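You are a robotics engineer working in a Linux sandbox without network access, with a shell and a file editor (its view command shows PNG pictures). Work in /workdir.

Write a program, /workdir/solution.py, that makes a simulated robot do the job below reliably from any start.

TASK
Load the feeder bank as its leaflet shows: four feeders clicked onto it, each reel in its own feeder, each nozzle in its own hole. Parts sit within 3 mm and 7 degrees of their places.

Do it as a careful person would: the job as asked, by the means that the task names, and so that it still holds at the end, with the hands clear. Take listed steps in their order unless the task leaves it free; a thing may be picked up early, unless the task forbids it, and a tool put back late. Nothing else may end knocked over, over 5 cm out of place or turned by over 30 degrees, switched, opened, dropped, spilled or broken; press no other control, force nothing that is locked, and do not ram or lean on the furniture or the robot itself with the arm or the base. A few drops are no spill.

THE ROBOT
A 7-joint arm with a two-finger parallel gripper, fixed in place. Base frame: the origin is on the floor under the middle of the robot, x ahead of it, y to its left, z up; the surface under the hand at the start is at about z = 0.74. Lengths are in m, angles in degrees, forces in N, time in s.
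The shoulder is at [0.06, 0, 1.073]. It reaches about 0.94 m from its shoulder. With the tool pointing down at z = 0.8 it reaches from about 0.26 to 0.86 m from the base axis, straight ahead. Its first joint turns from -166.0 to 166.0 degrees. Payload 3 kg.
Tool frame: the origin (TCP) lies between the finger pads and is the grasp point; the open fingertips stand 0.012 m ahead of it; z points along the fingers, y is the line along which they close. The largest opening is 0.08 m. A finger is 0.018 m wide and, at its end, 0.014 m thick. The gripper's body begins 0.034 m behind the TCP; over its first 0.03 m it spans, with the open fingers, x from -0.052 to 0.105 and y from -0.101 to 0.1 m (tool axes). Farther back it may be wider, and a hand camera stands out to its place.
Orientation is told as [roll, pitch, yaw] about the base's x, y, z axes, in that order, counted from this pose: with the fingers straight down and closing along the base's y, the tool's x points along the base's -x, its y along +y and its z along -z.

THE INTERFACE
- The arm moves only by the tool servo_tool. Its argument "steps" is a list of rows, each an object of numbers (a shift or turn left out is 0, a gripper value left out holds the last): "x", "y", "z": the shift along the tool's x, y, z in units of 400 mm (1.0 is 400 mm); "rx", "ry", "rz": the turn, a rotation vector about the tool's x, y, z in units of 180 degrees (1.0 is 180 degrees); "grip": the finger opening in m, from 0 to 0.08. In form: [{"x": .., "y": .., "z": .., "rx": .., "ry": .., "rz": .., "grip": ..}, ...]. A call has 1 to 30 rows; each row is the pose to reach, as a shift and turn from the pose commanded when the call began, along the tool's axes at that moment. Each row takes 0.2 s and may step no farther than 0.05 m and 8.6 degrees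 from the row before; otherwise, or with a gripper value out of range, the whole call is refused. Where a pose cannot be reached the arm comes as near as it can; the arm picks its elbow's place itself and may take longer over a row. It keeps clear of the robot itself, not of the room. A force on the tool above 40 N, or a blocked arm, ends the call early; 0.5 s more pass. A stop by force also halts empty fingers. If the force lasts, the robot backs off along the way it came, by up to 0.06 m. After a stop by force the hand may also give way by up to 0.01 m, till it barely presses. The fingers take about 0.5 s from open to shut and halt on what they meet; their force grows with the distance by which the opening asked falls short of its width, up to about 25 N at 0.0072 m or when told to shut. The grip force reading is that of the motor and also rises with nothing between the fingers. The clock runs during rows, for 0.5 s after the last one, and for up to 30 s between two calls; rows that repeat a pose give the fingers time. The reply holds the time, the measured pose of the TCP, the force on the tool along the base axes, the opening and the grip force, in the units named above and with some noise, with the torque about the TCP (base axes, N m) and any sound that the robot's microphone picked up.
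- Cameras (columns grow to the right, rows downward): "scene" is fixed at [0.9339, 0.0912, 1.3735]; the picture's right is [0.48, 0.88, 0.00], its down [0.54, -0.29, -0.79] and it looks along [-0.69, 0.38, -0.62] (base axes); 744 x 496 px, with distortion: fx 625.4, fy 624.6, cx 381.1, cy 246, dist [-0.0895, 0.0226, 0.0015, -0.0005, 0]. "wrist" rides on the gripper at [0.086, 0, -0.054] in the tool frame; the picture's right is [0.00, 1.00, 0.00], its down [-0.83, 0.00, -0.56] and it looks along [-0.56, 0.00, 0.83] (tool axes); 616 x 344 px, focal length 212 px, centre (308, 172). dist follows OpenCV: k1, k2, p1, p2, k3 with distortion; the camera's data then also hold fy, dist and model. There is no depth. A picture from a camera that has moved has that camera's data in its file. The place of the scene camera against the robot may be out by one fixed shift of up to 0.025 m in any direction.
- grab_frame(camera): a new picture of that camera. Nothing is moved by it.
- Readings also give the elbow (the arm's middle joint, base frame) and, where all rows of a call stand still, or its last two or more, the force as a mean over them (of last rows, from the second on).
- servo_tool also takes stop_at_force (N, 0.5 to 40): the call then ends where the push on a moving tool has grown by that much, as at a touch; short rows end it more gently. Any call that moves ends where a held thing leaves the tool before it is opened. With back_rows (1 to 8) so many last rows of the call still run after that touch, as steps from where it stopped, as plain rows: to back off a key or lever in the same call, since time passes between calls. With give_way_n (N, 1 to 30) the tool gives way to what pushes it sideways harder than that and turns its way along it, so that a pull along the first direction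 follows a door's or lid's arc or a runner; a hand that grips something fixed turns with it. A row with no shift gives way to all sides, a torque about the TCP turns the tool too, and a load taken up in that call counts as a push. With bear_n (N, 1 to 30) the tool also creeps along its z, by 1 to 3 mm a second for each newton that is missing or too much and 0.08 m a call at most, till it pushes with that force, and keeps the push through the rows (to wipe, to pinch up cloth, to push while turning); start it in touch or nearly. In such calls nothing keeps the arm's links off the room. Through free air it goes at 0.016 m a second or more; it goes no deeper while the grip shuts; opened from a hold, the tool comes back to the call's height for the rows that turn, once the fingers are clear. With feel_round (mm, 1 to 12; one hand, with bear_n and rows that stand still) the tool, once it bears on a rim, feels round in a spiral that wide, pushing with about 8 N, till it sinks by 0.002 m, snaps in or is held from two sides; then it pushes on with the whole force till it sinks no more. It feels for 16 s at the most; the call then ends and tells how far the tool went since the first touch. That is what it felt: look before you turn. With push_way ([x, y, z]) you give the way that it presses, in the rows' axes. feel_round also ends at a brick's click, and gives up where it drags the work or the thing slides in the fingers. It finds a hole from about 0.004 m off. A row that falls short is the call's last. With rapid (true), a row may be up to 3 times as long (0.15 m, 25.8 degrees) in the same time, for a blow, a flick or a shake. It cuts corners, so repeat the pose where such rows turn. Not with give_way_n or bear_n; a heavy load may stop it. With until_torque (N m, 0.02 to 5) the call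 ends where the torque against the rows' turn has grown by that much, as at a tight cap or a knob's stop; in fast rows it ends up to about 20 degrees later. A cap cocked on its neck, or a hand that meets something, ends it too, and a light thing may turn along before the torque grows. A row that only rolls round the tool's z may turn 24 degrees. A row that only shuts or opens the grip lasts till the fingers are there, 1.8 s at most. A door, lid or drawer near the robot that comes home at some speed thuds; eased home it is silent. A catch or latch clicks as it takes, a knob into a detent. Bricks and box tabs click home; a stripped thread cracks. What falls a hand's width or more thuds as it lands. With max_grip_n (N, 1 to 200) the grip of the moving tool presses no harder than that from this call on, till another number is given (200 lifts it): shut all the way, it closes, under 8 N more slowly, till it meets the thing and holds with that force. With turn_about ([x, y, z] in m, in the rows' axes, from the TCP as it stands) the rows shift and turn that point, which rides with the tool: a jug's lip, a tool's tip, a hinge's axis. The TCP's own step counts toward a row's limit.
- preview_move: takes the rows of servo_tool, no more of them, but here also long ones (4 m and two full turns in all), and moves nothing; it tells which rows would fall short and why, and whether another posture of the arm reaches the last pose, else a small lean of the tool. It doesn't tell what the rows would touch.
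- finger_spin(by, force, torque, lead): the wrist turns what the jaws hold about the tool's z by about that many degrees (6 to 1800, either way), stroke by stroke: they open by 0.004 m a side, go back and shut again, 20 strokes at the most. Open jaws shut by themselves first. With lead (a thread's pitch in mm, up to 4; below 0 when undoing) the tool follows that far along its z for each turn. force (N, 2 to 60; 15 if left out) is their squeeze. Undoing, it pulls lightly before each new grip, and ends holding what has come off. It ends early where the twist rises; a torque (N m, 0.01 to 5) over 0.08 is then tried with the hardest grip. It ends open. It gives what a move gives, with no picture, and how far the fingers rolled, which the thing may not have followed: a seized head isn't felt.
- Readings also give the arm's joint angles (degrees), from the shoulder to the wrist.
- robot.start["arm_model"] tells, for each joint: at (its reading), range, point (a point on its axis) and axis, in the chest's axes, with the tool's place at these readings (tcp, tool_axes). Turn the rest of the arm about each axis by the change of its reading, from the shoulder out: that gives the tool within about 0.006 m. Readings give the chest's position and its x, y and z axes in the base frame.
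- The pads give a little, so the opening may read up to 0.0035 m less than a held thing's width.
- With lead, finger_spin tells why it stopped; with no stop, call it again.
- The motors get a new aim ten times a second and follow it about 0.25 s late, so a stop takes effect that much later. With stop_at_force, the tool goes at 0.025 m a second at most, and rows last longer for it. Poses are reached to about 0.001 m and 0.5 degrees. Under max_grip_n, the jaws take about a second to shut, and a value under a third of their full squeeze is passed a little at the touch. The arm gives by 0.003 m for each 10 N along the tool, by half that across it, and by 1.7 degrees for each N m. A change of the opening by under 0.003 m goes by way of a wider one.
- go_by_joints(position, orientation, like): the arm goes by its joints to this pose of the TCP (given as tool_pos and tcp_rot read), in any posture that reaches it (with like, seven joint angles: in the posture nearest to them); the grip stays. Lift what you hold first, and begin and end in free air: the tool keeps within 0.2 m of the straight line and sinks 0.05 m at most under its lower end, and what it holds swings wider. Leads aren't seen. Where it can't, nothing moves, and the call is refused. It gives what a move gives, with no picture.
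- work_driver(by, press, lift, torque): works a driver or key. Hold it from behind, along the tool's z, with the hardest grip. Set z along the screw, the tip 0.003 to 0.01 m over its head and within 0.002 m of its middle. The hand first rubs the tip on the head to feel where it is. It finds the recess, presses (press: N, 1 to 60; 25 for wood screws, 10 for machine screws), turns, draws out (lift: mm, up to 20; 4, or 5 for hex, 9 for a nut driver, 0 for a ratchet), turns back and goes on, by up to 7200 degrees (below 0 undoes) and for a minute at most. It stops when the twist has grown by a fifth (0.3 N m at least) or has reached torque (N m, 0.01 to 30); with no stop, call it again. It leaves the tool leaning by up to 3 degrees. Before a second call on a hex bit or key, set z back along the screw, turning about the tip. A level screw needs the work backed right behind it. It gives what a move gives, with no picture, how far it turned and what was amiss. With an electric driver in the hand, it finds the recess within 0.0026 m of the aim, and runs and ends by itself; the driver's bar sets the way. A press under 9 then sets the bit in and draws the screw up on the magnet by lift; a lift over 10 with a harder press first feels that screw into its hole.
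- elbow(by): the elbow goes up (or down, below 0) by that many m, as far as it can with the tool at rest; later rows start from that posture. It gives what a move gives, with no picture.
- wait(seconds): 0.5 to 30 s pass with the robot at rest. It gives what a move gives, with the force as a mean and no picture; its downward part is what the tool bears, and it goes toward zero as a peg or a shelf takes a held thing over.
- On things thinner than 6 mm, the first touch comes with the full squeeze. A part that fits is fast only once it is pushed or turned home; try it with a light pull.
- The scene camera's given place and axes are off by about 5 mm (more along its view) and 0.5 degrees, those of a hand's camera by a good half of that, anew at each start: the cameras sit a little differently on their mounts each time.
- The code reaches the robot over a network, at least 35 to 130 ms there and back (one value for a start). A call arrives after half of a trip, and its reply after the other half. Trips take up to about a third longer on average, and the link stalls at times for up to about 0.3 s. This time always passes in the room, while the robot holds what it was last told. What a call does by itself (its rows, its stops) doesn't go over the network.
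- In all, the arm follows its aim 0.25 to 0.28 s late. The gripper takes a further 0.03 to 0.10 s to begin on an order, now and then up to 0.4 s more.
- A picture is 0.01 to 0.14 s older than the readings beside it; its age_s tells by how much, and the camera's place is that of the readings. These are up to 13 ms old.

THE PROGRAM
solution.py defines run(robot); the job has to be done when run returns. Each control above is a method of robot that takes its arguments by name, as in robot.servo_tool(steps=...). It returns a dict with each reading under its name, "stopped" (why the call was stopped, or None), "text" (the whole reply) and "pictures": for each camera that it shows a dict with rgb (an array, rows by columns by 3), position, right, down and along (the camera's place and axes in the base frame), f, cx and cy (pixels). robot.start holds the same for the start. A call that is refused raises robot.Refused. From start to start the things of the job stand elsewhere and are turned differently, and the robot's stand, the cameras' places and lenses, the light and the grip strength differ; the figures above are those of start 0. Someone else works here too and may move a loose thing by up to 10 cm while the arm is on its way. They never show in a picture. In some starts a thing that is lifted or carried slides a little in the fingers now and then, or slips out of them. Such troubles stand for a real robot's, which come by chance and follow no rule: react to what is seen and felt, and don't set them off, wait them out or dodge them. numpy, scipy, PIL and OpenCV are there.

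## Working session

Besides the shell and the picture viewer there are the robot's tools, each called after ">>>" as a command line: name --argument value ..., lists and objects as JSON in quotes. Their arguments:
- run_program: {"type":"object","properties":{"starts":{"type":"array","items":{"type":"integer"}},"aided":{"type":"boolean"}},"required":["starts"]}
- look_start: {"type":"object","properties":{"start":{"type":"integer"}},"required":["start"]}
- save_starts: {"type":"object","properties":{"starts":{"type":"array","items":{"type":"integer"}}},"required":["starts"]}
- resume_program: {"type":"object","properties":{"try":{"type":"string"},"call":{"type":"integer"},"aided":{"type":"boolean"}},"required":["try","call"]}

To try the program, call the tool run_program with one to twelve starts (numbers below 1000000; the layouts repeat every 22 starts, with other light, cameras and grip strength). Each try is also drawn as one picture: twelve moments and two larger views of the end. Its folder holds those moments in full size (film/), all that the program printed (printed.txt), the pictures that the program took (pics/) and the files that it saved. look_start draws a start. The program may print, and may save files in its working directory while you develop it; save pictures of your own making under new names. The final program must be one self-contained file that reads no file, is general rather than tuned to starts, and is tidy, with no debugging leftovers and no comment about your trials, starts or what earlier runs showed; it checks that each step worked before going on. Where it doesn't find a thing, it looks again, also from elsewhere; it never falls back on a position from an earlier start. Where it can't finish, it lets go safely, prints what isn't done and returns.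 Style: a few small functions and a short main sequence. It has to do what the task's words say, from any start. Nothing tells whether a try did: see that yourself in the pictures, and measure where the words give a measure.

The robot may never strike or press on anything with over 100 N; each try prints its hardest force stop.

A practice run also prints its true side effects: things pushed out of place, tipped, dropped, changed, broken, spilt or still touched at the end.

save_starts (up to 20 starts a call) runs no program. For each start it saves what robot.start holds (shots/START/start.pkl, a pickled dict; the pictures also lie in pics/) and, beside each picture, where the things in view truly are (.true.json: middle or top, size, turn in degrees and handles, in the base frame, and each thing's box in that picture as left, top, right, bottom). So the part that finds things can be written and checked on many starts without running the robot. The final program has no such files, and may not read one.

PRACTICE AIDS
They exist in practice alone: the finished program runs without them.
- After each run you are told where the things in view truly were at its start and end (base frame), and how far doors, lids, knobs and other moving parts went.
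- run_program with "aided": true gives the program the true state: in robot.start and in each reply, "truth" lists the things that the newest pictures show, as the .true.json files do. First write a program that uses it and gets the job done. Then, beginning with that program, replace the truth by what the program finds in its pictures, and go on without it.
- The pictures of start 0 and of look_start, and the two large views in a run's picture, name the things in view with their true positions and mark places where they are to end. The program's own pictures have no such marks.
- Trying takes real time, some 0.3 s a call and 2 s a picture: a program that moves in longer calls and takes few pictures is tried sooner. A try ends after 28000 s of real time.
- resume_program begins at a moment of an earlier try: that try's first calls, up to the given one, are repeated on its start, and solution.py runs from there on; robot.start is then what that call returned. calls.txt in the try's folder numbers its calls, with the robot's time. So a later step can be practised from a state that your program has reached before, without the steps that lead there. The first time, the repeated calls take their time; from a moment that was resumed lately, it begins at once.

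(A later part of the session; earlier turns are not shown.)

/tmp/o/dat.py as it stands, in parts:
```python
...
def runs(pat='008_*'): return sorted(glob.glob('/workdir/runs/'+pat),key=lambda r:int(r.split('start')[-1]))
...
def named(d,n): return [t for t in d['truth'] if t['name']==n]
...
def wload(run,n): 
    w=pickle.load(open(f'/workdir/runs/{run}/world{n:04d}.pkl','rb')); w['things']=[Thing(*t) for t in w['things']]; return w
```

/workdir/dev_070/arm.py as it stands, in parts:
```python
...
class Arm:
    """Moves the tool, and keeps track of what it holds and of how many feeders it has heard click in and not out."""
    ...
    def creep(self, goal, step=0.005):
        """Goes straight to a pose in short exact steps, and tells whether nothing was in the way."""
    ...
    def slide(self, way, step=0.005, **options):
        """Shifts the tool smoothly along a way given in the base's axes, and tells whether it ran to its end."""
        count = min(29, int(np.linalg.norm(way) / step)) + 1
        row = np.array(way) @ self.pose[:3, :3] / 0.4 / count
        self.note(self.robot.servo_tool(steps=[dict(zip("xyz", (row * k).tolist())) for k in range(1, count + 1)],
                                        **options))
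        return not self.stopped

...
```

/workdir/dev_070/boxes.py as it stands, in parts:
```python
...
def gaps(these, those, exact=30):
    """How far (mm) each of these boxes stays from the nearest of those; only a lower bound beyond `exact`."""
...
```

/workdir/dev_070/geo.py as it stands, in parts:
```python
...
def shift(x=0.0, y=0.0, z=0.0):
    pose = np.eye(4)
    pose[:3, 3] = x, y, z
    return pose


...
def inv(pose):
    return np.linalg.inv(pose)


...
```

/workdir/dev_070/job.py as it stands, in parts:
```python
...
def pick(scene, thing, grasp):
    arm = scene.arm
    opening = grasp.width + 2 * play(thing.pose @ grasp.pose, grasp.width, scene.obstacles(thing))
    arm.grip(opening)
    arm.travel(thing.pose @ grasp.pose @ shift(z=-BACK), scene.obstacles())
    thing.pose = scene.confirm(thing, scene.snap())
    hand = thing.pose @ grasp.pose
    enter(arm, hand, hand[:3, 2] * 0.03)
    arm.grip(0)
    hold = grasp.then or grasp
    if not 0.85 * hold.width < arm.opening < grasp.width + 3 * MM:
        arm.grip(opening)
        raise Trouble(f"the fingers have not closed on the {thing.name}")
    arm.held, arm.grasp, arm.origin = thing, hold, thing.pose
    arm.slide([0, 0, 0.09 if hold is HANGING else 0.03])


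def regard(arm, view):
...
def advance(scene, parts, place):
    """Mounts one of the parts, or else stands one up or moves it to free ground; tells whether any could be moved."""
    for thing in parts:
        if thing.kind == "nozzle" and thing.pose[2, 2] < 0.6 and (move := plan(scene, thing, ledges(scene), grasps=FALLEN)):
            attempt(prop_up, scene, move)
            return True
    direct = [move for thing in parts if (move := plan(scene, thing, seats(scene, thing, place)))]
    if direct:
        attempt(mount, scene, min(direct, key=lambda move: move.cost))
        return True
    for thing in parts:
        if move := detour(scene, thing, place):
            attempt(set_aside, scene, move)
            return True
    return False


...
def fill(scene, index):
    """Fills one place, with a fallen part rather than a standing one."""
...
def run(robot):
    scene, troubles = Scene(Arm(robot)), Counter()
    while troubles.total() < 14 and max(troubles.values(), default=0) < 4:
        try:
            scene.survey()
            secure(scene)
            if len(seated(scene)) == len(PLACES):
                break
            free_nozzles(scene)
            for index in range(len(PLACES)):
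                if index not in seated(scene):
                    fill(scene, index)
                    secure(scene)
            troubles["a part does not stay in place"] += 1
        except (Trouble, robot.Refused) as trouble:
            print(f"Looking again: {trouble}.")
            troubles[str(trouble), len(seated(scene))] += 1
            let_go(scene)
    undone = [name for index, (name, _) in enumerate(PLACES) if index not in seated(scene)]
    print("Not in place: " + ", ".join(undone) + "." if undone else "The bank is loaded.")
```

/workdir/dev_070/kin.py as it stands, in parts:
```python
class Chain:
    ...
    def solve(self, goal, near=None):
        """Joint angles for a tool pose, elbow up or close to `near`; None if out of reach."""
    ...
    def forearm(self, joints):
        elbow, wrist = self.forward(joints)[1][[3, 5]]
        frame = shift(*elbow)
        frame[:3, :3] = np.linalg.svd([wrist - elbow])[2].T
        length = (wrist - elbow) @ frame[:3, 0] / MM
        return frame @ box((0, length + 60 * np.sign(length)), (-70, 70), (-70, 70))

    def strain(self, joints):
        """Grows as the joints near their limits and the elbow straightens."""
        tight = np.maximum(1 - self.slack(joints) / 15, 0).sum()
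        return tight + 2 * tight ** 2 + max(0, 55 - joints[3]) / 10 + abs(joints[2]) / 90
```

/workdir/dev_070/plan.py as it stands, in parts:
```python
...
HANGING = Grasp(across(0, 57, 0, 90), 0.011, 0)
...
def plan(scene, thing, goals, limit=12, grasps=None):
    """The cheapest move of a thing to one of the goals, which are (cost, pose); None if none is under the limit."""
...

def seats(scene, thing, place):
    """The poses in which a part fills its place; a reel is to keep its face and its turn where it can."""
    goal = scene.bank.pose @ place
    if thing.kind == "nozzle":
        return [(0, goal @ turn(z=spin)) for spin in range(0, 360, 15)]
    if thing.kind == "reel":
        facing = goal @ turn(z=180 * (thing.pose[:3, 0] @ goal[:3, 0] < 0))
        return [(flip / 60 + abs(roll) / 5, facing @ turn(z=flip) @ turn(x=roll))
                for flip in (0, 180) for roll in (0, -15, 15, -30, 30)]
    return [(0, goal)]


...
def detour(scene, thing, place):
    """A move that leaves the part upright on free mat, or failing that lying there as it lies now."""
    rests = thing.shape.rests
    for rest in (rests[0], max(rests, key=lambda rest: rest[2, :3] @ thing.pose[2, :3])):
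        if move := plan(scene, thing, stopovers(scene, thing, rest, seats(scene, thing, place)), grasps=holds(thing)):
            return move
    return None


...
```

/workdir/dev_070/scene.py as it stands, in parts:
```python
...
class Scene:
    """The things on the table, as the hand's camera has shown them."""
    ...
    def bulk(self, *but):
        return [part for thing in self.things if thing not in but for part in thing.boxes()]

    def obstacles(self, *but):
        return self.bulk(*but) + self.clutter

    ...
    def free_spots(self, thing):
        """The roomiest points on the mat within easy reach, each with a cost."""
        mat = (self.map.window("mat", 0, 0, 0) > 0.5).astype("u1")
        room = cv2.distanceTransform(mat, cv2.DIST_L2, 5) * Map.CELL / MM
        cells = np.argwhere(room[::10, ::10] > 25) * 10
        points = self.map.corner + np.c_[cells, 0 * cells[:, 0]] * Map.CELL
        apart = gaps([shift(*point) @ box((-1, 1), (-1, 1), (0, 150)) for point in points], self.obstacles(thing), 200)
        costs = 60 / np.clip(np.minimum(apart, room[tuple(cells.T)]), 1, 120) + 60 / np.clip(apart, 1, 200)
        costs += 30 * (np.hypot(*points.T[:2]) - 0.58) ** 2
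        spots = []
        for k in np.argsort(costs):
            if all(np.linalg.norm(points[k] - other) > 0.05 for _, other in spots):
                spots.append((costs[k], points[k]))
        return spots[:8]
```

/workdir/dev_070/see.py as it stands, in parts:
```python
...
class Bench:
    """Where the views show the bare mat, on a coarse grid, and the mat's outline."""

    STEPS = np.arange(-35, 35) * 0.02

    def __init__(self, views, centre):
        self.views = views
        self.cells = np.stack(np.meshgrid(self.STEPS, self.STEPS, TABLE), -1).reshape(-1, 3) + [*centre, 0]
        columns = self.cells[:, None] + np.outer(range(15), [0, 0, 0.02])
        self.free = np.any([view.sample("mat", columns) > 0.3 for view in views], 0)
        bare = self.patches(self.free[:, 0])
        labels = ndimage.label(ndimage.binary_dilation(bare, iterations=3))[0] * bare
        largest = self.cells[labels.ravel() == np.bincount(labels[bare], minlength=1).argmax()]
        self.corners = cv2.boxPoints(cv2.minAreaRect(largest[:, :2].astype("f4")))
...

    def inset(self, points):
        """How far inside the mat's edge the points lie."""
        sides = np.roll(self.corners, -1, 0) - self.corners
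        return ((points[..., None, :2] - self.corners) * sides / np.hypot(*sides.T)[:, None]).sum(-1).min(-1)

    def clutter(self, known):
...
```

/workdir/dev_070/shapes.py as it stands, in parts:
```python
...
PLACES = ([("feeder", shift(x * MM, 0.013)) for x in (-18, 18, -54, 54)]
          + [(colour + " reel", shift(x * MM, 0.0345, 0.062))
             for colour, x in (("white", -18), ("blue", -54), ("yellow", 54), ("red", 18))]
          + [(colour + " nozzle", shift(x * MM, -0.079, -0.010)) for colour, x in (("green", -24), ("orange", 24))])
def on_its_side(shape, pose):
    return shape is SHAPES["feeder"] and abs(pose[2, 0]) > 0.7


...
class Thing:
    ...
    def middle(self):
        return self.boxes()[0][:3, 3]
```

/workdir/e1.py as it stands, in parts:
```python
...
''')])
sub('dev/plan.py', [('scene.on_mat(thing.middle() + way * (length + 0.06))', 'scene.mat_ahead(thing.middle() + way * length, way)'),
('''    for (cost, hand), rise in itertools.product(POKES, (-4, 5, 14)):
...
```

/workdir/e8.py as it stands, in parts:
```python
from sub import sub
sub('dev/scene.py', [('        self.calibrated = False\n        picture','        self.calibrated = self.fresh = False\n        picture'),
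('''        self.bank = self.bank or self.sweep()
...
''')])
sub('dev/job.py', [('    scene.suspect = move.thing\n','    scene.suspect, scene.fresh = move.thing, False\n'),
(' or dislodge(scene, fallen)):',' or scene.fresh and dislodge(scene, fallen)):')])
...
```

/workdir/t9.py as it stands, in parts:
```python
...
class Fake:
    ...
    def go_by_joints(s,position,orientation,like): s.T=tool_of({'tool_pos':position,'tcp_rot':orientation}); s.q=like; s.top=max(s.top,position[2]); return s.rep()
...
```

```bash
cd /workdir; for d in runs/0{4,5,6,7}*; do [ -f $d/printed.txt ] && grep -H -E "not where|stopped on|Not in place" $d/printed.txt | sort | uniq -c | sed 's/runs.//; s/.printed.txt//; s/Looking again//' | cut -c1-110; done | tail -50; echo; grep -l "ASIDE feeder" runs/0{4,5,6}*/log.txt | wc -l; grep -h "ASIDE feeder" runs/0{4,5,6}*/log.txt | wc -l; grep -H "TROUBLE.*put_down" runs/0{4,5,6}*/log.txt | cut -c1-200; cat > solution.py <<'EOF'
def run(robot):
    print(robot.start.get("stopped"), list(robot.start))
    for k in range(2):
        r = robot.go_by_joints(position=[0.5582+0.036*0.26, 0.0318+0.036*0.51, 0.8271-0.036*0.82], orientation=[0.0, 35.2, -117.1], like=[-9.7, 18.5, 9.8, 137.4, 76.5, 28.9, 45.8])
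        print(r["stopped"], r["tool_pos"], r["force"], r["joint angles"])
        r = robot.go_by_joints(position=[0.5582, 0.0318, 0.8271], orientation=[0.0, 35.2, -117.1], like=[-9.7, 18.5, 9.8, 137.4, 76.5, 28.9, 45.8])
        print(r["stopped"], r["tool_pos"], r["force"], r["joint angles"])
EOF
```

```text
      1 044_start44:    raise Trouble("the arm was stopped on its way")
      1 044_start44:<run_path>.Trouble: the arm was stopped on its way
      1 047_start79:: the feeder is not where it should be.
      1 048_start74:Not in place: feeder, white reel, blue reel, yellow reel, red reel, green nozzle, orange n
      1 048_start75:Not in place: green nozzle, orange nozzle.
      1 048_start77:Not in place: yellow reel, red reel, green nozzle, orange nozzle.
      1 048_start78:: the green nozzle is not where it should be.
      1 048_start80:Not in place: feeder, feeder, white reel, blue reel, yellow reel, red reel, green nozzle, 
      1 048_start82:Not in place: feeder, white reel, blue reel, yellow reel, red reel, green nozzle, orange n
      1 048_start83:Not in place: green nozzle, orange nozzle.
      1 048_start84:Not in place: green nozzle, orange nozzle.
      1 048_start85:Not in place: feeder, white reel, blue reel, yellow reel, red reel, green nozzle, orange n
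      1 049_start82:: the red reel is not where it should be.
      1 049_start82:Not in place: green nozzle, orange nozzle.
      1 052_start97:Not in place: feeder, feeder, feeder, white reel, blue reel, yellow reel, red reel, green 
      1 053_start97:: the feeder is not where it should be.
      1 054_start112:Not in place: feeder, feeder, feeder, white reel, blue reel, yellow reel, red reel, green
      1 054_start113:Not in place: feeder, feeder, white reel, blue reel, yellow reel, red reel, green nozzle,
      1 054_start114:Not in place: feeder, feeder, feeder, white reel, blue reel, yellow reel, red reel, green
      1 054_start115:: the feeder is not where it should be.
      1 055_start114:Not in place: feeder, white reel, blue reel, yellow reel, red reel, green nozzle, orange 
      4 055_start117:: the arm was stopped on its way.
      1 055_start117:Not in place: feeder, feeder, feeder, feeder, white reel, blue reel, yellow reel, red ree
      1 055_start118:Not in place: feeder, white reel, blue reel, yellow reel, red reel, green nozzle, orange 
      1 055_start119:Not in place: feeder, white reel, blue reel, yellow reel, red reel, green nozzle, orange 
      1 056_start114:Not in place: green nozzle, orange nozzle.
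      1 056_start117:Not in place: feeder, white reel, blue reel, yellow reel, red reel, green nozzle, orange 
      1 056_start125:Not in place: feeder, feeder, feeder, feeder, white reel, blue reel, yellow reel, red ree
      1 060_start125:Not in place: feeder, feeder, feeder, feeder, white reel, blue reel, yellow reel, red ree
      1 060_start130:: the feeder is not where it should be.
      2 060_start141:: the feeder is not where it should be.
      1 060_start147:: the orange nozzle is not where it should be.
      1 060_start147:Not in place: orange nozzle.
      2 069_start163:: the feeder is not where it should be.
      2 070_start171:: the orange nozzle is not where it should be.
      1 070_start174:: the feeder is not where it should be.
      1 070_start174:Not in place: feeder, white reel, blue reel, yellow reel, red reel, green nozzle, orange 
      1 070_start177:: the arm was stopped on its way.

49
116
runs/048_start74/log.txt: 216  369.6 TROUBLE set_aside the feeder is not between the fingers ['set_aside', 'put_down', 'bring', 'travel', 'jump', 'note']
runs/048_start75/log.txt:  64  123.7 TROUBLE set_aside the feeder is not between the fingers ['set_aside', 'put_down', 'bring', 'travel', 'creep', 'jump', 'note']
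runs/048_start77/log.txt: 447  654.1 TROUBLE set_aside the green nozzle is not between the fingers ['set_aside', 'put_down', 'bring', 'travel', 'jump', 'note']
runs/048_start78/log.txt: 545  788.8 TROUBLE set_aside the green nozzle is not where it should be ['set_aside', 'put_down', 'confirm']
runs/048_start83/log.txt:  57  104.6 TROUBLE set_aside the green nozzle is not between the fingers ['set_aside', 'put_down', 'bring', 'travel', 'jump', 'note']
runs/048_start84/log.txt:  58  103.2 TROUBLE set_aside the green nozzle is not between the fingers ['set_aside', 'put_down', 'bring', 'travel', 'creep', 'jump', 'note']
runs/051_start87/log.txt:  59   92.3 TROUBLE set_aside the feeder is not between the fingers ['set_aside', 'put_down', 'lower', 'enter', 'creep', 'jump', 'note']
runs/053_start97/log.txt: 367  457.1 TROUBLE set_aside the feeder is not where it should be ['set_aside', 'put_down', 'confirm']
runs/054_start109/log.txt: 389  571.6 TROUBLE set_aside the feeder is not between the fingers ['set_aside', 'put_down', 'bring', 'travel', 'creep', 'jump', 'note']
runs/054_start111/log.txt:  62   93.5 TROUBLE set_aside the feeder is not between the fingers ['set_aside', 'put_down', 'bring', 'travel', 'creep', 'jump', 'note']
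runs/054_start113/log.txt: 599 1207.3 TROUBLE set_aside the feeder is not between the fingers ['set_aside', 'put_down', 'bring', 'travel', 'creep', 'jump', 'note']
runs/054_start114/log.txt: 269  429.0 TROUBLE set_aside the feeder is not between the fingers ['set_aside', 'put_down', 'bring', 'travel', 'jump', 'note']
runs/054_start115/log.txt:  75  116.0 TROUBLE set_aside the feeder is not between the fingers ['set_aside', 'put_down', 'bring', 'travel', 'creep', 'jump', 'note']
runs/054_start115/log.txt: 153  254.6 TROUBLE set_aside the feeder is not between the fingers ['set_aside', 'put_down', 'bring', 'travel', 'creep', 'jump', 'note']
runs/054_start115/log.txt: 251  424.1 TROUBLE set_aside the feeder is not where it should be ['set_aside', 'put_down', 'confirm']
runs/055_start114/log.txt: 166  243.9 TROUBLE set_aside the feeder is not between the fingers ['set_aside', 'put_down', 'lower', 'enter', 'creep', 'jump', 'note']
runs/055_start114/log.txt: 450  782.6 TROUBLE set_aside the way in is blocked ['set_aside', 'put_down', 'lower', 'enter']
runs/055_start114/log.txt: 568 1040.2 TROUBLE set_aside the feeder is not between the fingers ['set_aside', 'put_down', 'bring', 'travel', 'creep', 'jump', 'note']
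runs/055_start114/log.txt: 664 1269.4 TROUBLE set_aside the feeder is not between the fingers ['set_aside', 'put_down', 'bring', 'travel', 'creep', 'jump', 'note']
runs/055_start118/log.txt: 253  348.8 TROUBLE set_aside the feeder is not between the fingers ['set_aside', 'put_down', 'bring', 'travel', 'jump', 'note']
runs/055_start118/log.txt: 312  461.6 TROUBLE set_aside the feeder is not between the fingers ['set_aside', 'put_down', 'bring', 'travel', 'jump', 'note']
runs/055_start120/log.txt: 396  643.6 TROUBLE set_aside the feeder is not between the fingers ['set_aside', 'put_down', 'bring', 'travel', 'jump', 'note']
runs/055_start120/log.txt: 458  761.1 TROUBLE set_aside the feeder is not between the fingers ['set_aside', 'put_down', 'bring', 'travel', 'jump', 'note']
runs/055_start120/log.txt: 516  860.8 TROUBLE set_aside the feeder is not between the fingers ['set_aside', 'put_down', 'bring', 'travel', 'creep', 'jump', 'note']
runs/056_start114/log.txt: 344  638.8 TROUBLE set_aside the feeder is not between the fingers ['set_aside', 'put_down', 'bring', 'travel', 'jump', 'note']
runs/056_start114/log.txt: 414  754.9 TROUBLE set_aside the feeder is not between the fingers ['set_aside', 'put_down', 'bring', 'travel', 'creep', 'jump', 'note']
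runs/060_start128/log.txt: 145  182.5 TROUBLE set_aside the feeder is not between the fingers ['set_aside', 'put_down', 'bring', 'travel', 'creep', 'jump', 'note']
runs/060_start130/log.txt:  56   83.7 TROUBLE set_aside the feeder is not between the fingers ['set_aside', 'put_down', 'bring', 'travel', 'creep', 'jump', 'note']
runs/060_start141/log.txt: 131  195.5 TROUBLE set_aside the feeder is not where it should be ['set_aside', 'put_down', 'confirm']
runs/060_start147/log.txt: 547  606.8 TROUBLE prop_up the orange nozzle is not where it should be ['prop_up', 'put_down', 'confirm']
```

>>> resume_program --try "070_start177" --call 649

```text
start 177: the program ran to its end; ended at 749 s after 4 calls; force stops 0; side effects: none; picture: runs/072_start177/film.png
truly, at the start (base frame, m): feeder bank middle [0.612, 0.143, 0.751], turned -42.0 degrees; mini reel middle [0.77, -0.011, 0.793], turned -39.0 degrees; mini reel middle [0.717, 0.031, 0.793], turned -39.0 degrees; mini reel middle [0.797, -0.033, 0.793], turned -39.0 degrees; mini reel middle [0.744, 0.01, 0.793], turned -39.0 degrees; placer nozzle middle [0.859, 0.04, 0.756], turned -168.0 degrees; placer nozzle middle [0.578, -0.054, 0.756], turned 102.0 degrees; tape feeder middle [0.429, 0.314, 0.772], turned -45.0 degrees; tape feeder middle [0.363, 0.16, 0.749], turned -143.0 degrees; tape feeder middle [0.477, 0.266, 0.772], turned -45.0 degrees; tape feeder middle [0.502, 0.03, 0.749], turned -117.0 degrees; feeder stand middle [0.465, 0.278, 0.746], turned -45.0 degrees; feeder bank leaflet middle [0.752, 0.307, 0.873], turned -45.0 degrees
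truly, at the end (base frame, m): feeder bank middle [0.612, 0.143, 0.751], turned -42.0 degrees; mini reel middle [0.594, 0.204, 0.824], turned -42.0 degrees; mini reel middle [0.621, 0.179, 0.824], turned -42.0 degrees; mini reel middle [0.648, 0.155, 0.824], turned -42.0 degrees; mini reel middle [0.675, 0.131, 0.824], turned -42.0 degrees; placer nozzle middle [0.541, 0.101, 0.768], turned 167.0 degrees; placer nozzle middle [0.576, 0.069, 0.768], turned 97.0 degrees; tape feeder middle [0.661, 0.117, 0.781], turned -42.0 degrees; tape feeder middle [0.607, 0.165, 0.781], turned -42.0 degrees; tape feeder middle [0.581, 0.189, 0.781], turned -42.0 degrees; tape feeder middle [0.634, 0.141, 0.781], turned -42.0 degrees; reel stand middle [0.738, -0.025, 0.751], turned -39.0 degrees; feeder stand middle [0.465, 0.278, 0.746], turned -45.0 degrees; feeder bank leaflet middle [0.752, 0.307, 0.873], turned -45.0 degrees
None ['stopped', 'text', 't', 'tool_pos', 'tcp_rot', 'force', 'wrist_torque', 'gripper_width', 'gripper_force', 'joint angles', 'elbow', 'chest position', 'chest axes', 'stops so far', 'pictures', 'arm_model']
None [0.5683, 0.0493, 0.7981] [0.5, 0.7, -0.1] [-6.4, 24.2, 9.0, 133.7, 81.6, 27.1, 42.0]
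None [0.5576, 0.0318, 0.8276] [0.7, -0.2, 0.0] [-7.4, 18.3, 7.4, 137.5, 77.1, 29.6, 45.6]
None [0.5679, 0.0499, 0.7978] [0.4, -0.9, -0.5] [-6.4, 24.2, 9.0, 133.7, 81.7, 27.1, 42.0]
None [0.5585, 0.0313, 0.8268] [0.0, 0.8, 0.3] [-7.4, 18.4, 7.4, 137.3, 77.0, 29.6, 45.6]
```

```bash
cd /workdir; cp sol_070.py solution.py; cat dat.py
```

```text
import pickle,glob,time,sys,numpy as np
for f in 'geo boxes kin arm shapes see scene plan job'.split(): exec(compile(open(f'/workdir/dev/{f}.py').read(),f,'exec'))
np.set_printoptions(precision=2,suppress=True,linewidth=200)
def runs(pat='008_*'): return sorted(glob.glob('/workdir/runs/'+pat),key=lambda r:int(r.split('start')[-1]))
def data(r): return pickle.load(open(r+'/data.pkl','rb'))
def TP(t,top=False): return shift(t['centre'][0],t['centre'][1],t['foot_top_z'][1] if top else t['centre'][2])@turn(z=t['yaw'])
def named(d,n): return [t for t in d['truth'] if t['name']==n]
def tool_of(r):
    T=shift(*r['tool_pos']); T[:3,:3]=Rotation.from_euler('xyz',r['tcp_rot'],degrees=True).as_matrix(); return T@DOWN
def mount0(start):
    p=start['pictures']['wrist']; C=shift(*p['position']); C[:3,:3]=np.transpose([p[a] for a in('right','down','along')]); return inv(tool_of(start))@C
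def views(d):
    mat=mat_colour(d['views'][1][1]['rgb']); V={}
    for n,p,r in d['views']:
        V[n]=View(p,tool_of(r),r['gripper_width'],mount0(d['start']),mat); V[n].rgb=p['rgb']
    return V
def draw(view,things,s=2,others=(),reach=1.5):
    im=cv2.resize((255*(view.rgb[...,::-1]/255.)**.8).astype('u1'),None,fx=s,fy=s,interpolation=cv2.INTER_CUBIC)
    im[cv2.resize(np.isnan(view.images['light']).astype('u1'),None,fx=s,fy=s,interpolation=0)>0]//=2
    for t in things:
        r=edges(t,view,[b for o in list(things)+list(others) if o is not t for b in o.boxes()],reach*MM)
        for p,row in zip(view.project(r[:,:3]),r):
            ok=abs(row[6])<max(row[8],MM) and row[7]>.4
            cv2.circle(im,tuple((((p+.5)*s-.5)*16).astype(int).tolist()),14,(255,0,255) if ok else (0,255,255),-1,cv2.LINE_AA,4)
    return im
def show(ims,out,cols=2):
    ims=list(ims)
    while len(ims)%cols: ims.append(ims[0]*0)
    cv2.imwrite(out,np.vstack([np.hstack(ims[k:k+cols]) for k in range(0,len(ims),cols)]))
def calib(d,V):
    S=[v for n,v in V.items() if n[:2] in('s0','s1') or n[0]=='c']
    t=Thing('bank',TP(named(d,'feeder bank')[0],1))
    fit(t,S,[],FLAT,10,(5,5,8,.5,.5,.5)); fit(t,S,[],FLAT,3,(5,5,8,.5,.5,.5))
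    M=inv(S[0].hand)@S[0].pose
    for v in V.values(): v.pose=v.hand@M
    return t
def truths(d):
    out=[]
    R=named(d,'mini reel'); R=sorted(R,key=lambda t:(inv(TP(R[0]))@TP(t))[0,3])
    for t,n in zip(R,('white','yellow','blue','red')): out.append((n+' reel',TP(t)))
    for t in named(d,'placer nozzle'): out.append(('nozzle',TP(t)@shift(z=-.016)))
    for t in named(d,'tape feeder'): out.append(('feeder',TP(t)@shift(y=.001,z=-.019) if t['tilt']<20 else TP(t)))
    for n in('feeder stand','reel stand'): out+=[(n,TP(t,1)) for t in named(d,n)]
    for t in d['truth']:
        if 'leaflet' in t['name']: out.append(('leaflet',shift(*t['centre'][:2],.74)@turn(z=t['yaw'])@shift(y=-.0965)))
    return out
def err(T,t):
    c=[P for n,P in T if n in t.name and (n!='feeder' or t.name=='feeder')]
    if not c: return np.zeros(4)+999
    P=min(c,key=lambda P:np.linalg.norm((P-t.pose)[:3,3])); E=inv(P)@t.pose
    return np.r_[E[:3,3]*1000,(heading(E[:3,1])-90+90)%180-90]
def world(d,V):
    S=[v for n,v in V.items() if n[:2] in('s0','s1') or n[0]=='c']; bank=calib(d,V); T=truths(d); things=[bank]
    for n,P in T:
        if n=='nozzle':
            c=[Thing(k+' nozzle',P) for k in('green','orange')]; things.append(max(c,key=lambda t:fit(t,S,[])))
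        elif n=='feeder' and P[2,2]>.9 and abs(P[2,3]-.753)>.0004 and P[2,3]<.7526:
            c=[Thing(n,shift(*P[:2,3],.74)@turn(z=heading(P[:3,0])+y+e)@SHAPES[n].rests[k]@shift(z=-.019)) for y in(0,180) for k,e in((1,-7),(2,7),(1,7),(2,-7))]
            things.append(max(c,key=lambda t:fit(t,S,[],(20,20,2,5,5,15))))
        else: things.append(Thing(n,P))
    return things
def rest_of(things,t): return [b for x in things if x is not t for b in x.boxes()]
def snaps(run):
    S=pickle.load(open(f'/workdir/runs/{run}/snaps.pkl','rb'))
    return {s['n']:s for s in S}
def sview(s,mount=None):
    rgb=cv2.imdecode(s['jpg'],1); v=View(dict(s['pic'],rgb=rgb),s['hand'],s['opening'],s['mount'] if mount is None else mount,s['mat']); v.rgb=rgb
    return v
def sthings(s): return [Thing(*t) for t in s['things']]
def wload(run,n): 
    w=pickle.load(open(f'/workdir/runs/{run}/world{n:04d}.pkl','rb')); w['things']=[Thing(*t) for t in w['things']]; return w
```

```bash
cd /workdir; nproc; cat > t85.py <<'EOF'
from dat import *
from multiprocessing import Pool
import types,os
def scene_of(run):
    f=sorted(glob.glob(f'/workdir/runs/{run}/world*'))[0]; w=wload(run,int(f[-8:-4]))
    arm=Arm(types.SimpleNamespace(start=w['start'])); s=Scene(arm); s.things=w['things']; s.clutter=w['clutter']; s.bank=s.named('bank')[0]
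    s.bench=Bench.__new__(Bench); s.bench.corners=w['corners']
    s.map=types.SimpleNamespace(window=lambda *a:w['mat'],corner=w['corner']); return s
def one(run):
    try: s=scene_of(run)
    except Exception as e: return ''
    out=f"{run} L{int(run.split('start')[1])%22:2d} f"+str(sorted(int(1000*s.bench.inset(t.middle())) for t in s.named('feeder')))+' n'+str([int(1000*s.bench.inset(t.middle())) for t in s.things if t.kind=='nozzle'])
    for t in s.named('feeder'):
        if on_its_side(t.shape,t.pose):
            t0=time.process_time(); m=detour(s,t,PLACES[0][1])
            if m:
                P=t.pose; t.pose=m.goal; n=plan(s,t,seats(s,t,PLACES[0][1])); out+=f" | stop inset {1000*s.bench.inset(t.middle()):.0f} cost {m.cost:.1f} g{m.grasp.cost:.1f} next {n.cost if n else -1:.1f}"; t.pose=P
            else: out+=' | none'
    return out
if __name__=='__main__':
    R=[r.split('/')[-1] for p in('055_*','060_*','068_*') for r in runs(p)]
    with Pool(4) as p: print('\n'.join(filter(None,p.map(one,R))))
EOF
OMP_NUM_THREADS=1 OPENBLAS_NUM_THREADS=1 timeout 300 python t85.py
```

```text
2
060_start128 L18 f[-18, 67, 101, 135] n[198, 268] | stop inset 113 cost 5.4 g4.3 next -1.0
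060_start130 L20 f[20, 54, 64, 87] n[207, 173] | stop inset 70 cost 6.1 g2.6 next 0.6
060_start133 L 1 f[32, 88, 94, 100] n[209, 91] | stop inset 57 cost 7.1 g4.3 next -1.0 | stop inset 35 cost 4.8 g0.5 next 0.7
060_start134 L 2 f[24, 55, 92, 126] n[171, 274] | stop inset 50 cost 4.5 g0.5 next 2.3
060_start137 L 5 f[-9, 64, 98, 132] n[75, 267] | stop inset 60 cost 3.9 g0.5 next 0.7
060_start139 L 7 f[13, 52, 120, 154] n[107, 243] | stop inset 42 cost 3.4 g0.7 next 0.8
060_start140 L 8 f[-8, 38, 72, 140] n[190, 79] | none
060_start141 L 9 f[-9, 59, 93, 126] n[256, 95] | stop inset 50 cost 9.8 g6.1 next -1.0
060_start147 L15 f[27, 60, 94, 128] n[268, 239]
068_start125 L15 f[27, 60, 94, 128] n[268, 239]
068_start148 L16 f[34, 68, 83, 102] n[279, 114] | stop inset 70 cost 3.5 g0.5 next 0.7
068_start149 L17 f[11, 45, 79, 113] n[213, 220]
068_start151 L19 f[34, 68, 102, 136] n[212, 91]
068_start153 L21 f[80, 93, 128, 162] n[187, 142] | stop inset 60 cost 3.3 g0.5 next 0.8
068_start154 L 0 f[43, 77, 106, 107] n[121, 219]
068_start157 L 3 f[24, 58, 92, 126] n[112, 210]
068_start158 L 4 f[22, 56, 90, 124] n[121, 237]
068_start160 L 6 f[5, 39, 73, 107] n[204, 119]
068_start164 L10 f[33, 67, 101, 134] n[63, 250]
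068_start165 L11 f[46, 62, 114, 148] n[229, 101] | stop inset 50 cost 3.5 g0.5 next 0.8
068_start166 L12 f[37, 71, 105, 139] n[109, 147]
```

```bash
cd /workdir; python - <<'EOF'
import re
def sub(f,a,b):
    s=open(f).read(); assert s.count(a)==1,(f,a); open(f,'w').write(s.replace(a,b))
sub('dev/see.py','''    def inset(self, points):
        """How far inside the mat's edge the points lie."""
        sides = np.roll(self.corners, -1, 0) - self.corners
        return ((points[..., None, :2] - self.corners) * sides / np.hypot(*sides.T)[:, None]).sum(-1).min(-1)
''','''    def normals(self):
        sides = np.roll(self.corners, -1, 0) - self.corners
        return sides / np.hypot(*sides.T)[:, None]

    def inset(self, points):
        """How far inside the mat's edge the points lie."""
        return ((points[..., None, :2] - self.corners) * self.normals()).sum(-1).min(-1)

    def inward(self, point):
        """The shift that takes a point out of the strip along the edge from which a part could tumble off."""
        lack = self.BRINK - ((point[:2] - self.corners) * self.normals()).sum(-1)
        return np.r_[np.maximum(lack, 0) @ self.normals(), 0]
''')
sub('dev/see.py','''    STEPS = np.arange(-35, 35) * 0.02
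''','''    STEPS = np.arange(-35, 35) * 0.02
    BRINK = 0.12
''')
sub('dev/scene.py','''        costs += 30 * (np.hypot(*points.T[:2]) - 0.58) ** 2
''','''        costs += 30 * (np.hypot(*points.T[:2]) - 0.58) ** 2 + 20 * np.maximum(Bench.BRINK - self.bench.inset(points), 0)
''')
sub('dev/plan.py','''def seats(scene, thing, place):''','''def drawn_in(scene):
    """The tool's pose with the held thing moved in from the table's edge, as far as there is room at this height."""
    arm, pose = scene.arm, scene.arm.pose
    for way in np.outer(np.arange(1, 9) / 8, scene.bench.inward(arm.held.middle())):
        hand = shift(*way) @ arm.pose
        joints = arm.chain.solve(hand, arm.joints)
        if joints is None or arm.chain.strain(joints) > arm.chain.strain(arm.joints) + 0.5:
            break
        if gaps([hand @ part for part in arm.bulk()] + [arm.chain.forearm(joints)], scene.obstacles(arm.held)).min() < 10:
            break
        pose = hand
    return pose


def seats(scene, thing, place):''')
sub('dev/job.py','''    arm.slide([0, 0, 0.09 if hold is HANGING else 0.03])
''','''    arm.slide([0, 0, 0.09 if hold is HANGING else 0.03])
    arm.creep(drawn_in(scene), 0.04)
''')
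sub('dev/job.py','''min(direct, key=lambda move: move.cost))''','''min(direct, key=lambda move: move.cost - 5 * scene.bench.inset(move.thing.middle())))''')
EOF
cat > t86.py <<'EOF'
from t85 import *
def drawn(s,m):
    a=s.arm; t=m.thing; P=t.pose; g=m.grasp.then or m.grasp
    a.pose=shift(z=.03)@P@m.grasp.pose; a.joints=a.chain.solve(a.pose); a.held=t; a.grasp=g; a.opening=g.width; t.pose=a.pose@inv(g.pose)
    i0=s.bench.inset(t.middle()); H=drawn_in(s); t.pose=H@inv(g.pose); i1=s.bench.inset(t.middle())
    up=min(gaps([shift(z=z)@H@p for p in a.bulk()],s.obstacles(t)).min() for z in np.arange(0,.2,.02))
    t.pose=P; a.held=None
    return f"{1000*i0:.0f}>{1000*i1:.0f}"+(f"(up{up:.0f})" if up<10 and i1>i0+.001 else '')
def one(run):
    try: s=scene_of(run)
    except Exception as e: return ''
    out=f"{run[4:]} "
    def act(action,scene,m):
        nonlocal out
        if m.thing.kind!='reel': out+=f" {action.__name__[0]}{m.thing.kind[0]}{m.cost:.1f}:{drawn(s,m)}"
        m.thing.pose=m.goal
    import dat; dat.attempt=act; s.fresh=True
    try:
        for i in range(10): fill(s,i)
    except Trouble as e: out+=' !'+str(e)
    return out
if __name__=='__main__':
    R=[r.split('/')[-1] for p in('060_*','068_*') for r in runs(p)]
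    with Pool(2) as p: print('\n'.join(filter(None,p.map(one,R,1))))
EOF
OMP_NUM_THREADS=1 OPENBLAS_NUM_THREADS=1 timeout 400 python t86.py
```

```text
start128  sf5.5:-19>16 sf2.7:135>135 mf0.7:134>134 mf1.5:136>136 mf1.4:102>120 mf1.1:68>120 !no green nozzle can be taken to its place
start130  sf7.1:65>106 mf0.6:70>114 mf1.4:88>120 mf1.3:54>120 mf1.3:20>120 mn2.2:208>208 mn0.8:173>173
start133  sf8.1:88>120 sf7.7:120>120 mf1.6:57>88 sf6.7:94>114 mf1.7:57>96 mf0.4:101>120 mf3.0:32>120 mn1.7:209>209 mn0.8:91>120
start134  sf5.9:55>96 mf2.3:50>85 mf0.8:25>60 mf3.6:126>126 mf0.8:92>120 sn6.2:171>171 mn6.0:110>120 sn4.7:275>275 mn3.2:110>120
start137  sf5.2:-9>7 mf0.7:90>120 mf1.9:133>133 mf1.3:99>120 mf3.0:65>120 mn0.8:75>120 mn3.6:267>267
start139  sf4.4:13>93 mf0.6:92>120 mf0.4:52>86 mf1.5:154>154 mf0.7:120>120 mn1.0:108>120 mn0.9:243>243
start140  mf0.0:140>140 mf1.3:72>120 mf0.4:38>120 sf5.6:-8>88 sf5.1:57>96 mf2.5:78>120 mn1.2:190>190 mn0.9:80>115
start141  sf11.5:-9>7 sf5.9:49>67 mf0.7:49>94 mf1.5:127>127 mf1.3:93>120 mf0.7:60>120 mn1.6:257>257 mn1.2:95>114
start147  mf0.9:129>129 mf2.1:95>120 mf2.1:61>120 mf2.1:27>120 mn0.8:269>269 mn1.1:239>239
start125  mf0.9:128>128 mf2.1:95>120 mf2.0:61>120 mf2.1:28>120 mn0.8:269>269 mn1.0:239>239
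start148  sf4.5:83>111 mf0.7:120>120 mf1.3:103>120 mf1.3:69>120 mf2.0:35>120 mn1.9:280>280 mn0.8:115>120
start149  mf0.9:113>120 mf1.3:79>120 mf1.3:46>120 mf0.5:11>120 !no green nozzle can be taken to its place
start151  mf0.9:136>136 mf1.6:102>120 mf1.3:68>120 mf1.5:34>120 mn0.8:212>212 mn0.8:91>120
start153  sf3.8:80>120 mf0.8:90>120 mf4.1:128>128 mf0.6:162>162 mf3.3:94>120 mn1.4:188>188 mn1.1:143>143
start154  mf0.9:107>115 mf0.4:107>120 mf1.3:78>120 mf3.6:44>120 mn1.4:122>122 !no orange nozzle can be taken to its place
start157  mf0.9:126>126 mf3.8:92>120 mf1.4:58>120 mf3.8:25>120 mn0.8:113>120 mn3.4:210>210
start158  mf0.9:124>124 mf1.3:90>120 mf1.3:56>120 mf0.4:22>120 mn1.5:121>121 mn2.8:238>238
start160  mf0.9:107>120 mf1.5:73>120 mf1.3:40>120 mf0.8:6>120 !no green nozzle can be taken to its place
start164  mf0.9:135>135 mf1.6:101>120 mf1.3:67>120 mf3.0:33>120 mn0.8:64>64 mn2.1:250>250
start165  sf4.9:63>63 mf0.8:50>85 mf0.4:46>83 mf1.5:149>149 mf3.1:114>120 mn2.1:229>229 mn1.3:101>120
start166  mf0.9:139>139 mf2.0:106>120 mf1.3:71>120 mf1.1:38>120 mn1.1:110>120 mn1.2:147>147
```

```bash
cd /workdir; sed -i 's/        for i in range(10): fill(s,i)/        free_nozzles(s)\n        for i in range(10): fill(s,i)/' t86.py; sed -i 's/+ 20 \* np.maximum(Bench.BRINK/+ 30 * np.maximum(Bench.BRINK/' dev/scene.py; OMP_NUM_THREADS=1 OPENBLAS_NUM_THREADS=1 timeout 400 python t86.py; sh build.sh; diff sol_070.py solution.py | grep -c '^[<>]'; awk 'length>130' solution.py | wc -l
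```

```text
start128  sn2.8:198>198 sf6.2:-19>16 sf3.2:134>134 mf0.7:134>134 mf1.5:136>136 mf1.4:102>120 mf1.1:68>120 mn0.9:134>134 mn1.1:269>269
start130  sf7.6:65>106 mf0.6:70>114 mf1.4:88>120 mf1.3:54>120 mf1.3:20>120 mn2.2:208>208 mn0.8:173>173
start133  sf8.1:88>120 sf8.4:120>120 mf1.6:57>88 sf7.3:94>114 mf1.7:57>96 mf0.4:101>120 mf3.0:32>120 mn1.7:209>209 mn0.8:91>120
start134  sn4.3:171>171 sf6.6:55>96 mf2.3:50>85 mf0.8:25>60 mf3.6:126>126 mf0.8:92>120 mn6.0:110>120 sn4.8:275>275 mn3.2:110>120
start137  sf5.5:-9>7 mf0.7:90>120 mf1.9:133>133 mf1.3:99>120 mf3.0:65>120 mn0.8:75>120 mn3.6:267>267
start139  sf4.7:13>93 mf0.6:92>120 mf0.4:52>86 mf1.5:154>154 mf0.7:120>120 mn1.0:108>120 mn0.9:243>243
start140  mf0.0:140>140 mf1.3:72>120 mf0.4:38>120 sf6.1:-8>88 sf5.5:78>99 mf2.5:78>120 mn1.2:190>190 mn0.9:80>115
start141  mf0.9:127>127 mf1.4:93>120 mf0.4:60>120 sf7.6:-9>120 sf6.7:29>51 mf2.3:71>95 mn1.6:257>257 mn1.2:95>114
start147  mf0.9:129>129 mf2.1:95>120 mf2.1:61>120 mf2.1:27>120 mn0.8:269>269 mn1.1:239>239
start125  mf0.9:128>128 mf2.1:95>120 mf2.0:61>120 mf2.1:28>120 mn0.8:269>269 mn1.0:239>239
start148  sf4.5:83>111 mf0.7:120>120 mf1.3:103>120 mf1.3:69>120 mf2.0:35>120 mn1.9:280>280 mn0.8:115>120
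start149  sn4.5:214>214 mf0.9:113>120 mf1.3:79>120 mf1.3:46>120 mf0.5:11>120 mn0.9:120>120 mn1.5:221>221
start151  mf0.9:136>136 mf1.6:102>120 mf1.3:68>120 mf1.5:34>120 mn0.8:212>212 mn0.8:91>120
start153  sf4.1:80>120 mf0.8:90>120 mf4.1:128>128 mf0.6:162>162 mf3.3:94>120 mn1.4:188>188 mn1.1:143>143
start154  sn3.7:219>219 mf0.9:107>115 mf0.4:107>120 mf1.3:78>120 mf3.6:44>120 mn1.4:122>122 mn1.5:120>120
start157  mf0.9:126>126 mf3.8:92>120 mf1.4:58>120 mf3.8:25>120 mn0.8:113>120 mn3.4:210>210
start158  mf0.9:124>124 mf1.3:90>120 mf1.3:56>120 mf0.4:22>120 mn1.5:121>121 mn2.8:238>238
start160  sn3.6:205>205 mf0.9:107>120 mf1.5:73>120 mf1.3:40>120 mf0.8:6>120 mn1.0:100>120 mn1.3:119>120
start164  mf0.9:135>135 mf1.6:101>120 mf1.3:67>120 mf3.0:33>120 mn0.8:64>64 mn2.1:250>250
start165  sf5.6:63>63 mf0.8:50>85 mf0.4:46>83 mf1.5:149>149 mf3.1:114>120 mn2.1:229>229 mn1.3:101>120
start166  mf0.9:139>139 mf2.0:106>120 mf1.3:71>120 mf1.1:38>120 mn1.1:110>120 mn1.2:147>147
32
0
```

```bash
cd /workdir; sed -i 's/+ 30 \* np.maximum(Bench.BRINK/+ 20 * np.maximum(Bench.BRINK/' dev/scene.py; sed -i 's/seats(scene, thing, place)), grasps=holds(thing)):/seats(scene, thing, place)), 13.5, holds(thing)):/' dev/plan.py; OMP_NUM_THREADS=1 OPENBLAS_NUM_THREADS=1 timeout 400 python t86.py | grep -c '!'; sh build.sh; diff sol_070.py solution.py
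```

```text
0
602a603
>     BRINK = 0.12
617a619,622
>     def normals(self):
>         sides = np.roll(self.corners, -1, 0) - self.corners
>         return sides / np.hypot(*sides.T)[:, None]
> 
620,621c625,630
<         sides = np.roll(self.corners, -1, 0) - self.corners
<         return ((points[..., None, :2] - self.corners) * sides / np.hypot(*sides.T)[:, None]).sum(-1).min(-1)
---
>         return ((points[..., None, :2] - self.corners) * self.normals()).sum(-1).min(-1)
> 
>     def inward(self, point):
>         """The shift that takes a point out of the strip along the edge from which a part could tumble off."""
>         lack = self.BRINK - ((point[:2] - self.corners) * self.normals()).sum(-1)
>         return np.r_[np.maximum(lack, 0) @ self.normals(), 0]
894c903
<         costs += 30 * (np.hypot(*points.T[:2]) - 0.58) ** 2
---
>         costs += 30 * (np.hypot(*points.T[:2]) - 0.58) ** 2 + 20 * np.maximum(Bench.BRINK - self.bench.inset(points), 0)
1020a1030,1043
> def drawn_in(scene):
>     """The tool's pose with the held thing moved in from the table's edge, as far as there is room at this height."""
>     arm, pose = scene.arm, scene.arm.pose
>     for way in np.outer(np.arange(1, 9) / 8, scene.bench.inward(arm.held.middle())):
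>         hand = shift(*way) @ arm.pose
>         joints = arm.chain.solve(hand, arm.joints)
>         if joints is None or arm.chain.strain(joints) > arm.chain.strain(arm.joints) + 0.5:
>             break
>         if gaps([hand @ part for part in arm.bulk()] + [arm.chain.forearm(joints)], scene.obstacles(arm.held)).min() < 10:
>             break
>         pose = hand
>     return pose
> 
> 
1068c1091
<         if move := plan(scene, thing, stopovers(scene, thing, rest, seats(scene, thing, place)), grasps=holds(thing)):
---
>         if move := plan(scene, thing, stopovers(scene, thing, rest, seats(scene, thing, place)), 13.5, holds(thing)):
1126a1150
>     arm.creep(drawn_in(scene), 0.04)
1275c1299
<         attempt(mount, scene, min(direct, key=lambda move: move.cost))
---
>         attempt(mount, scene, min(direct, key=lambda move: move.cost - 5 * scene.bench.inset(move.thing.middle())))
```

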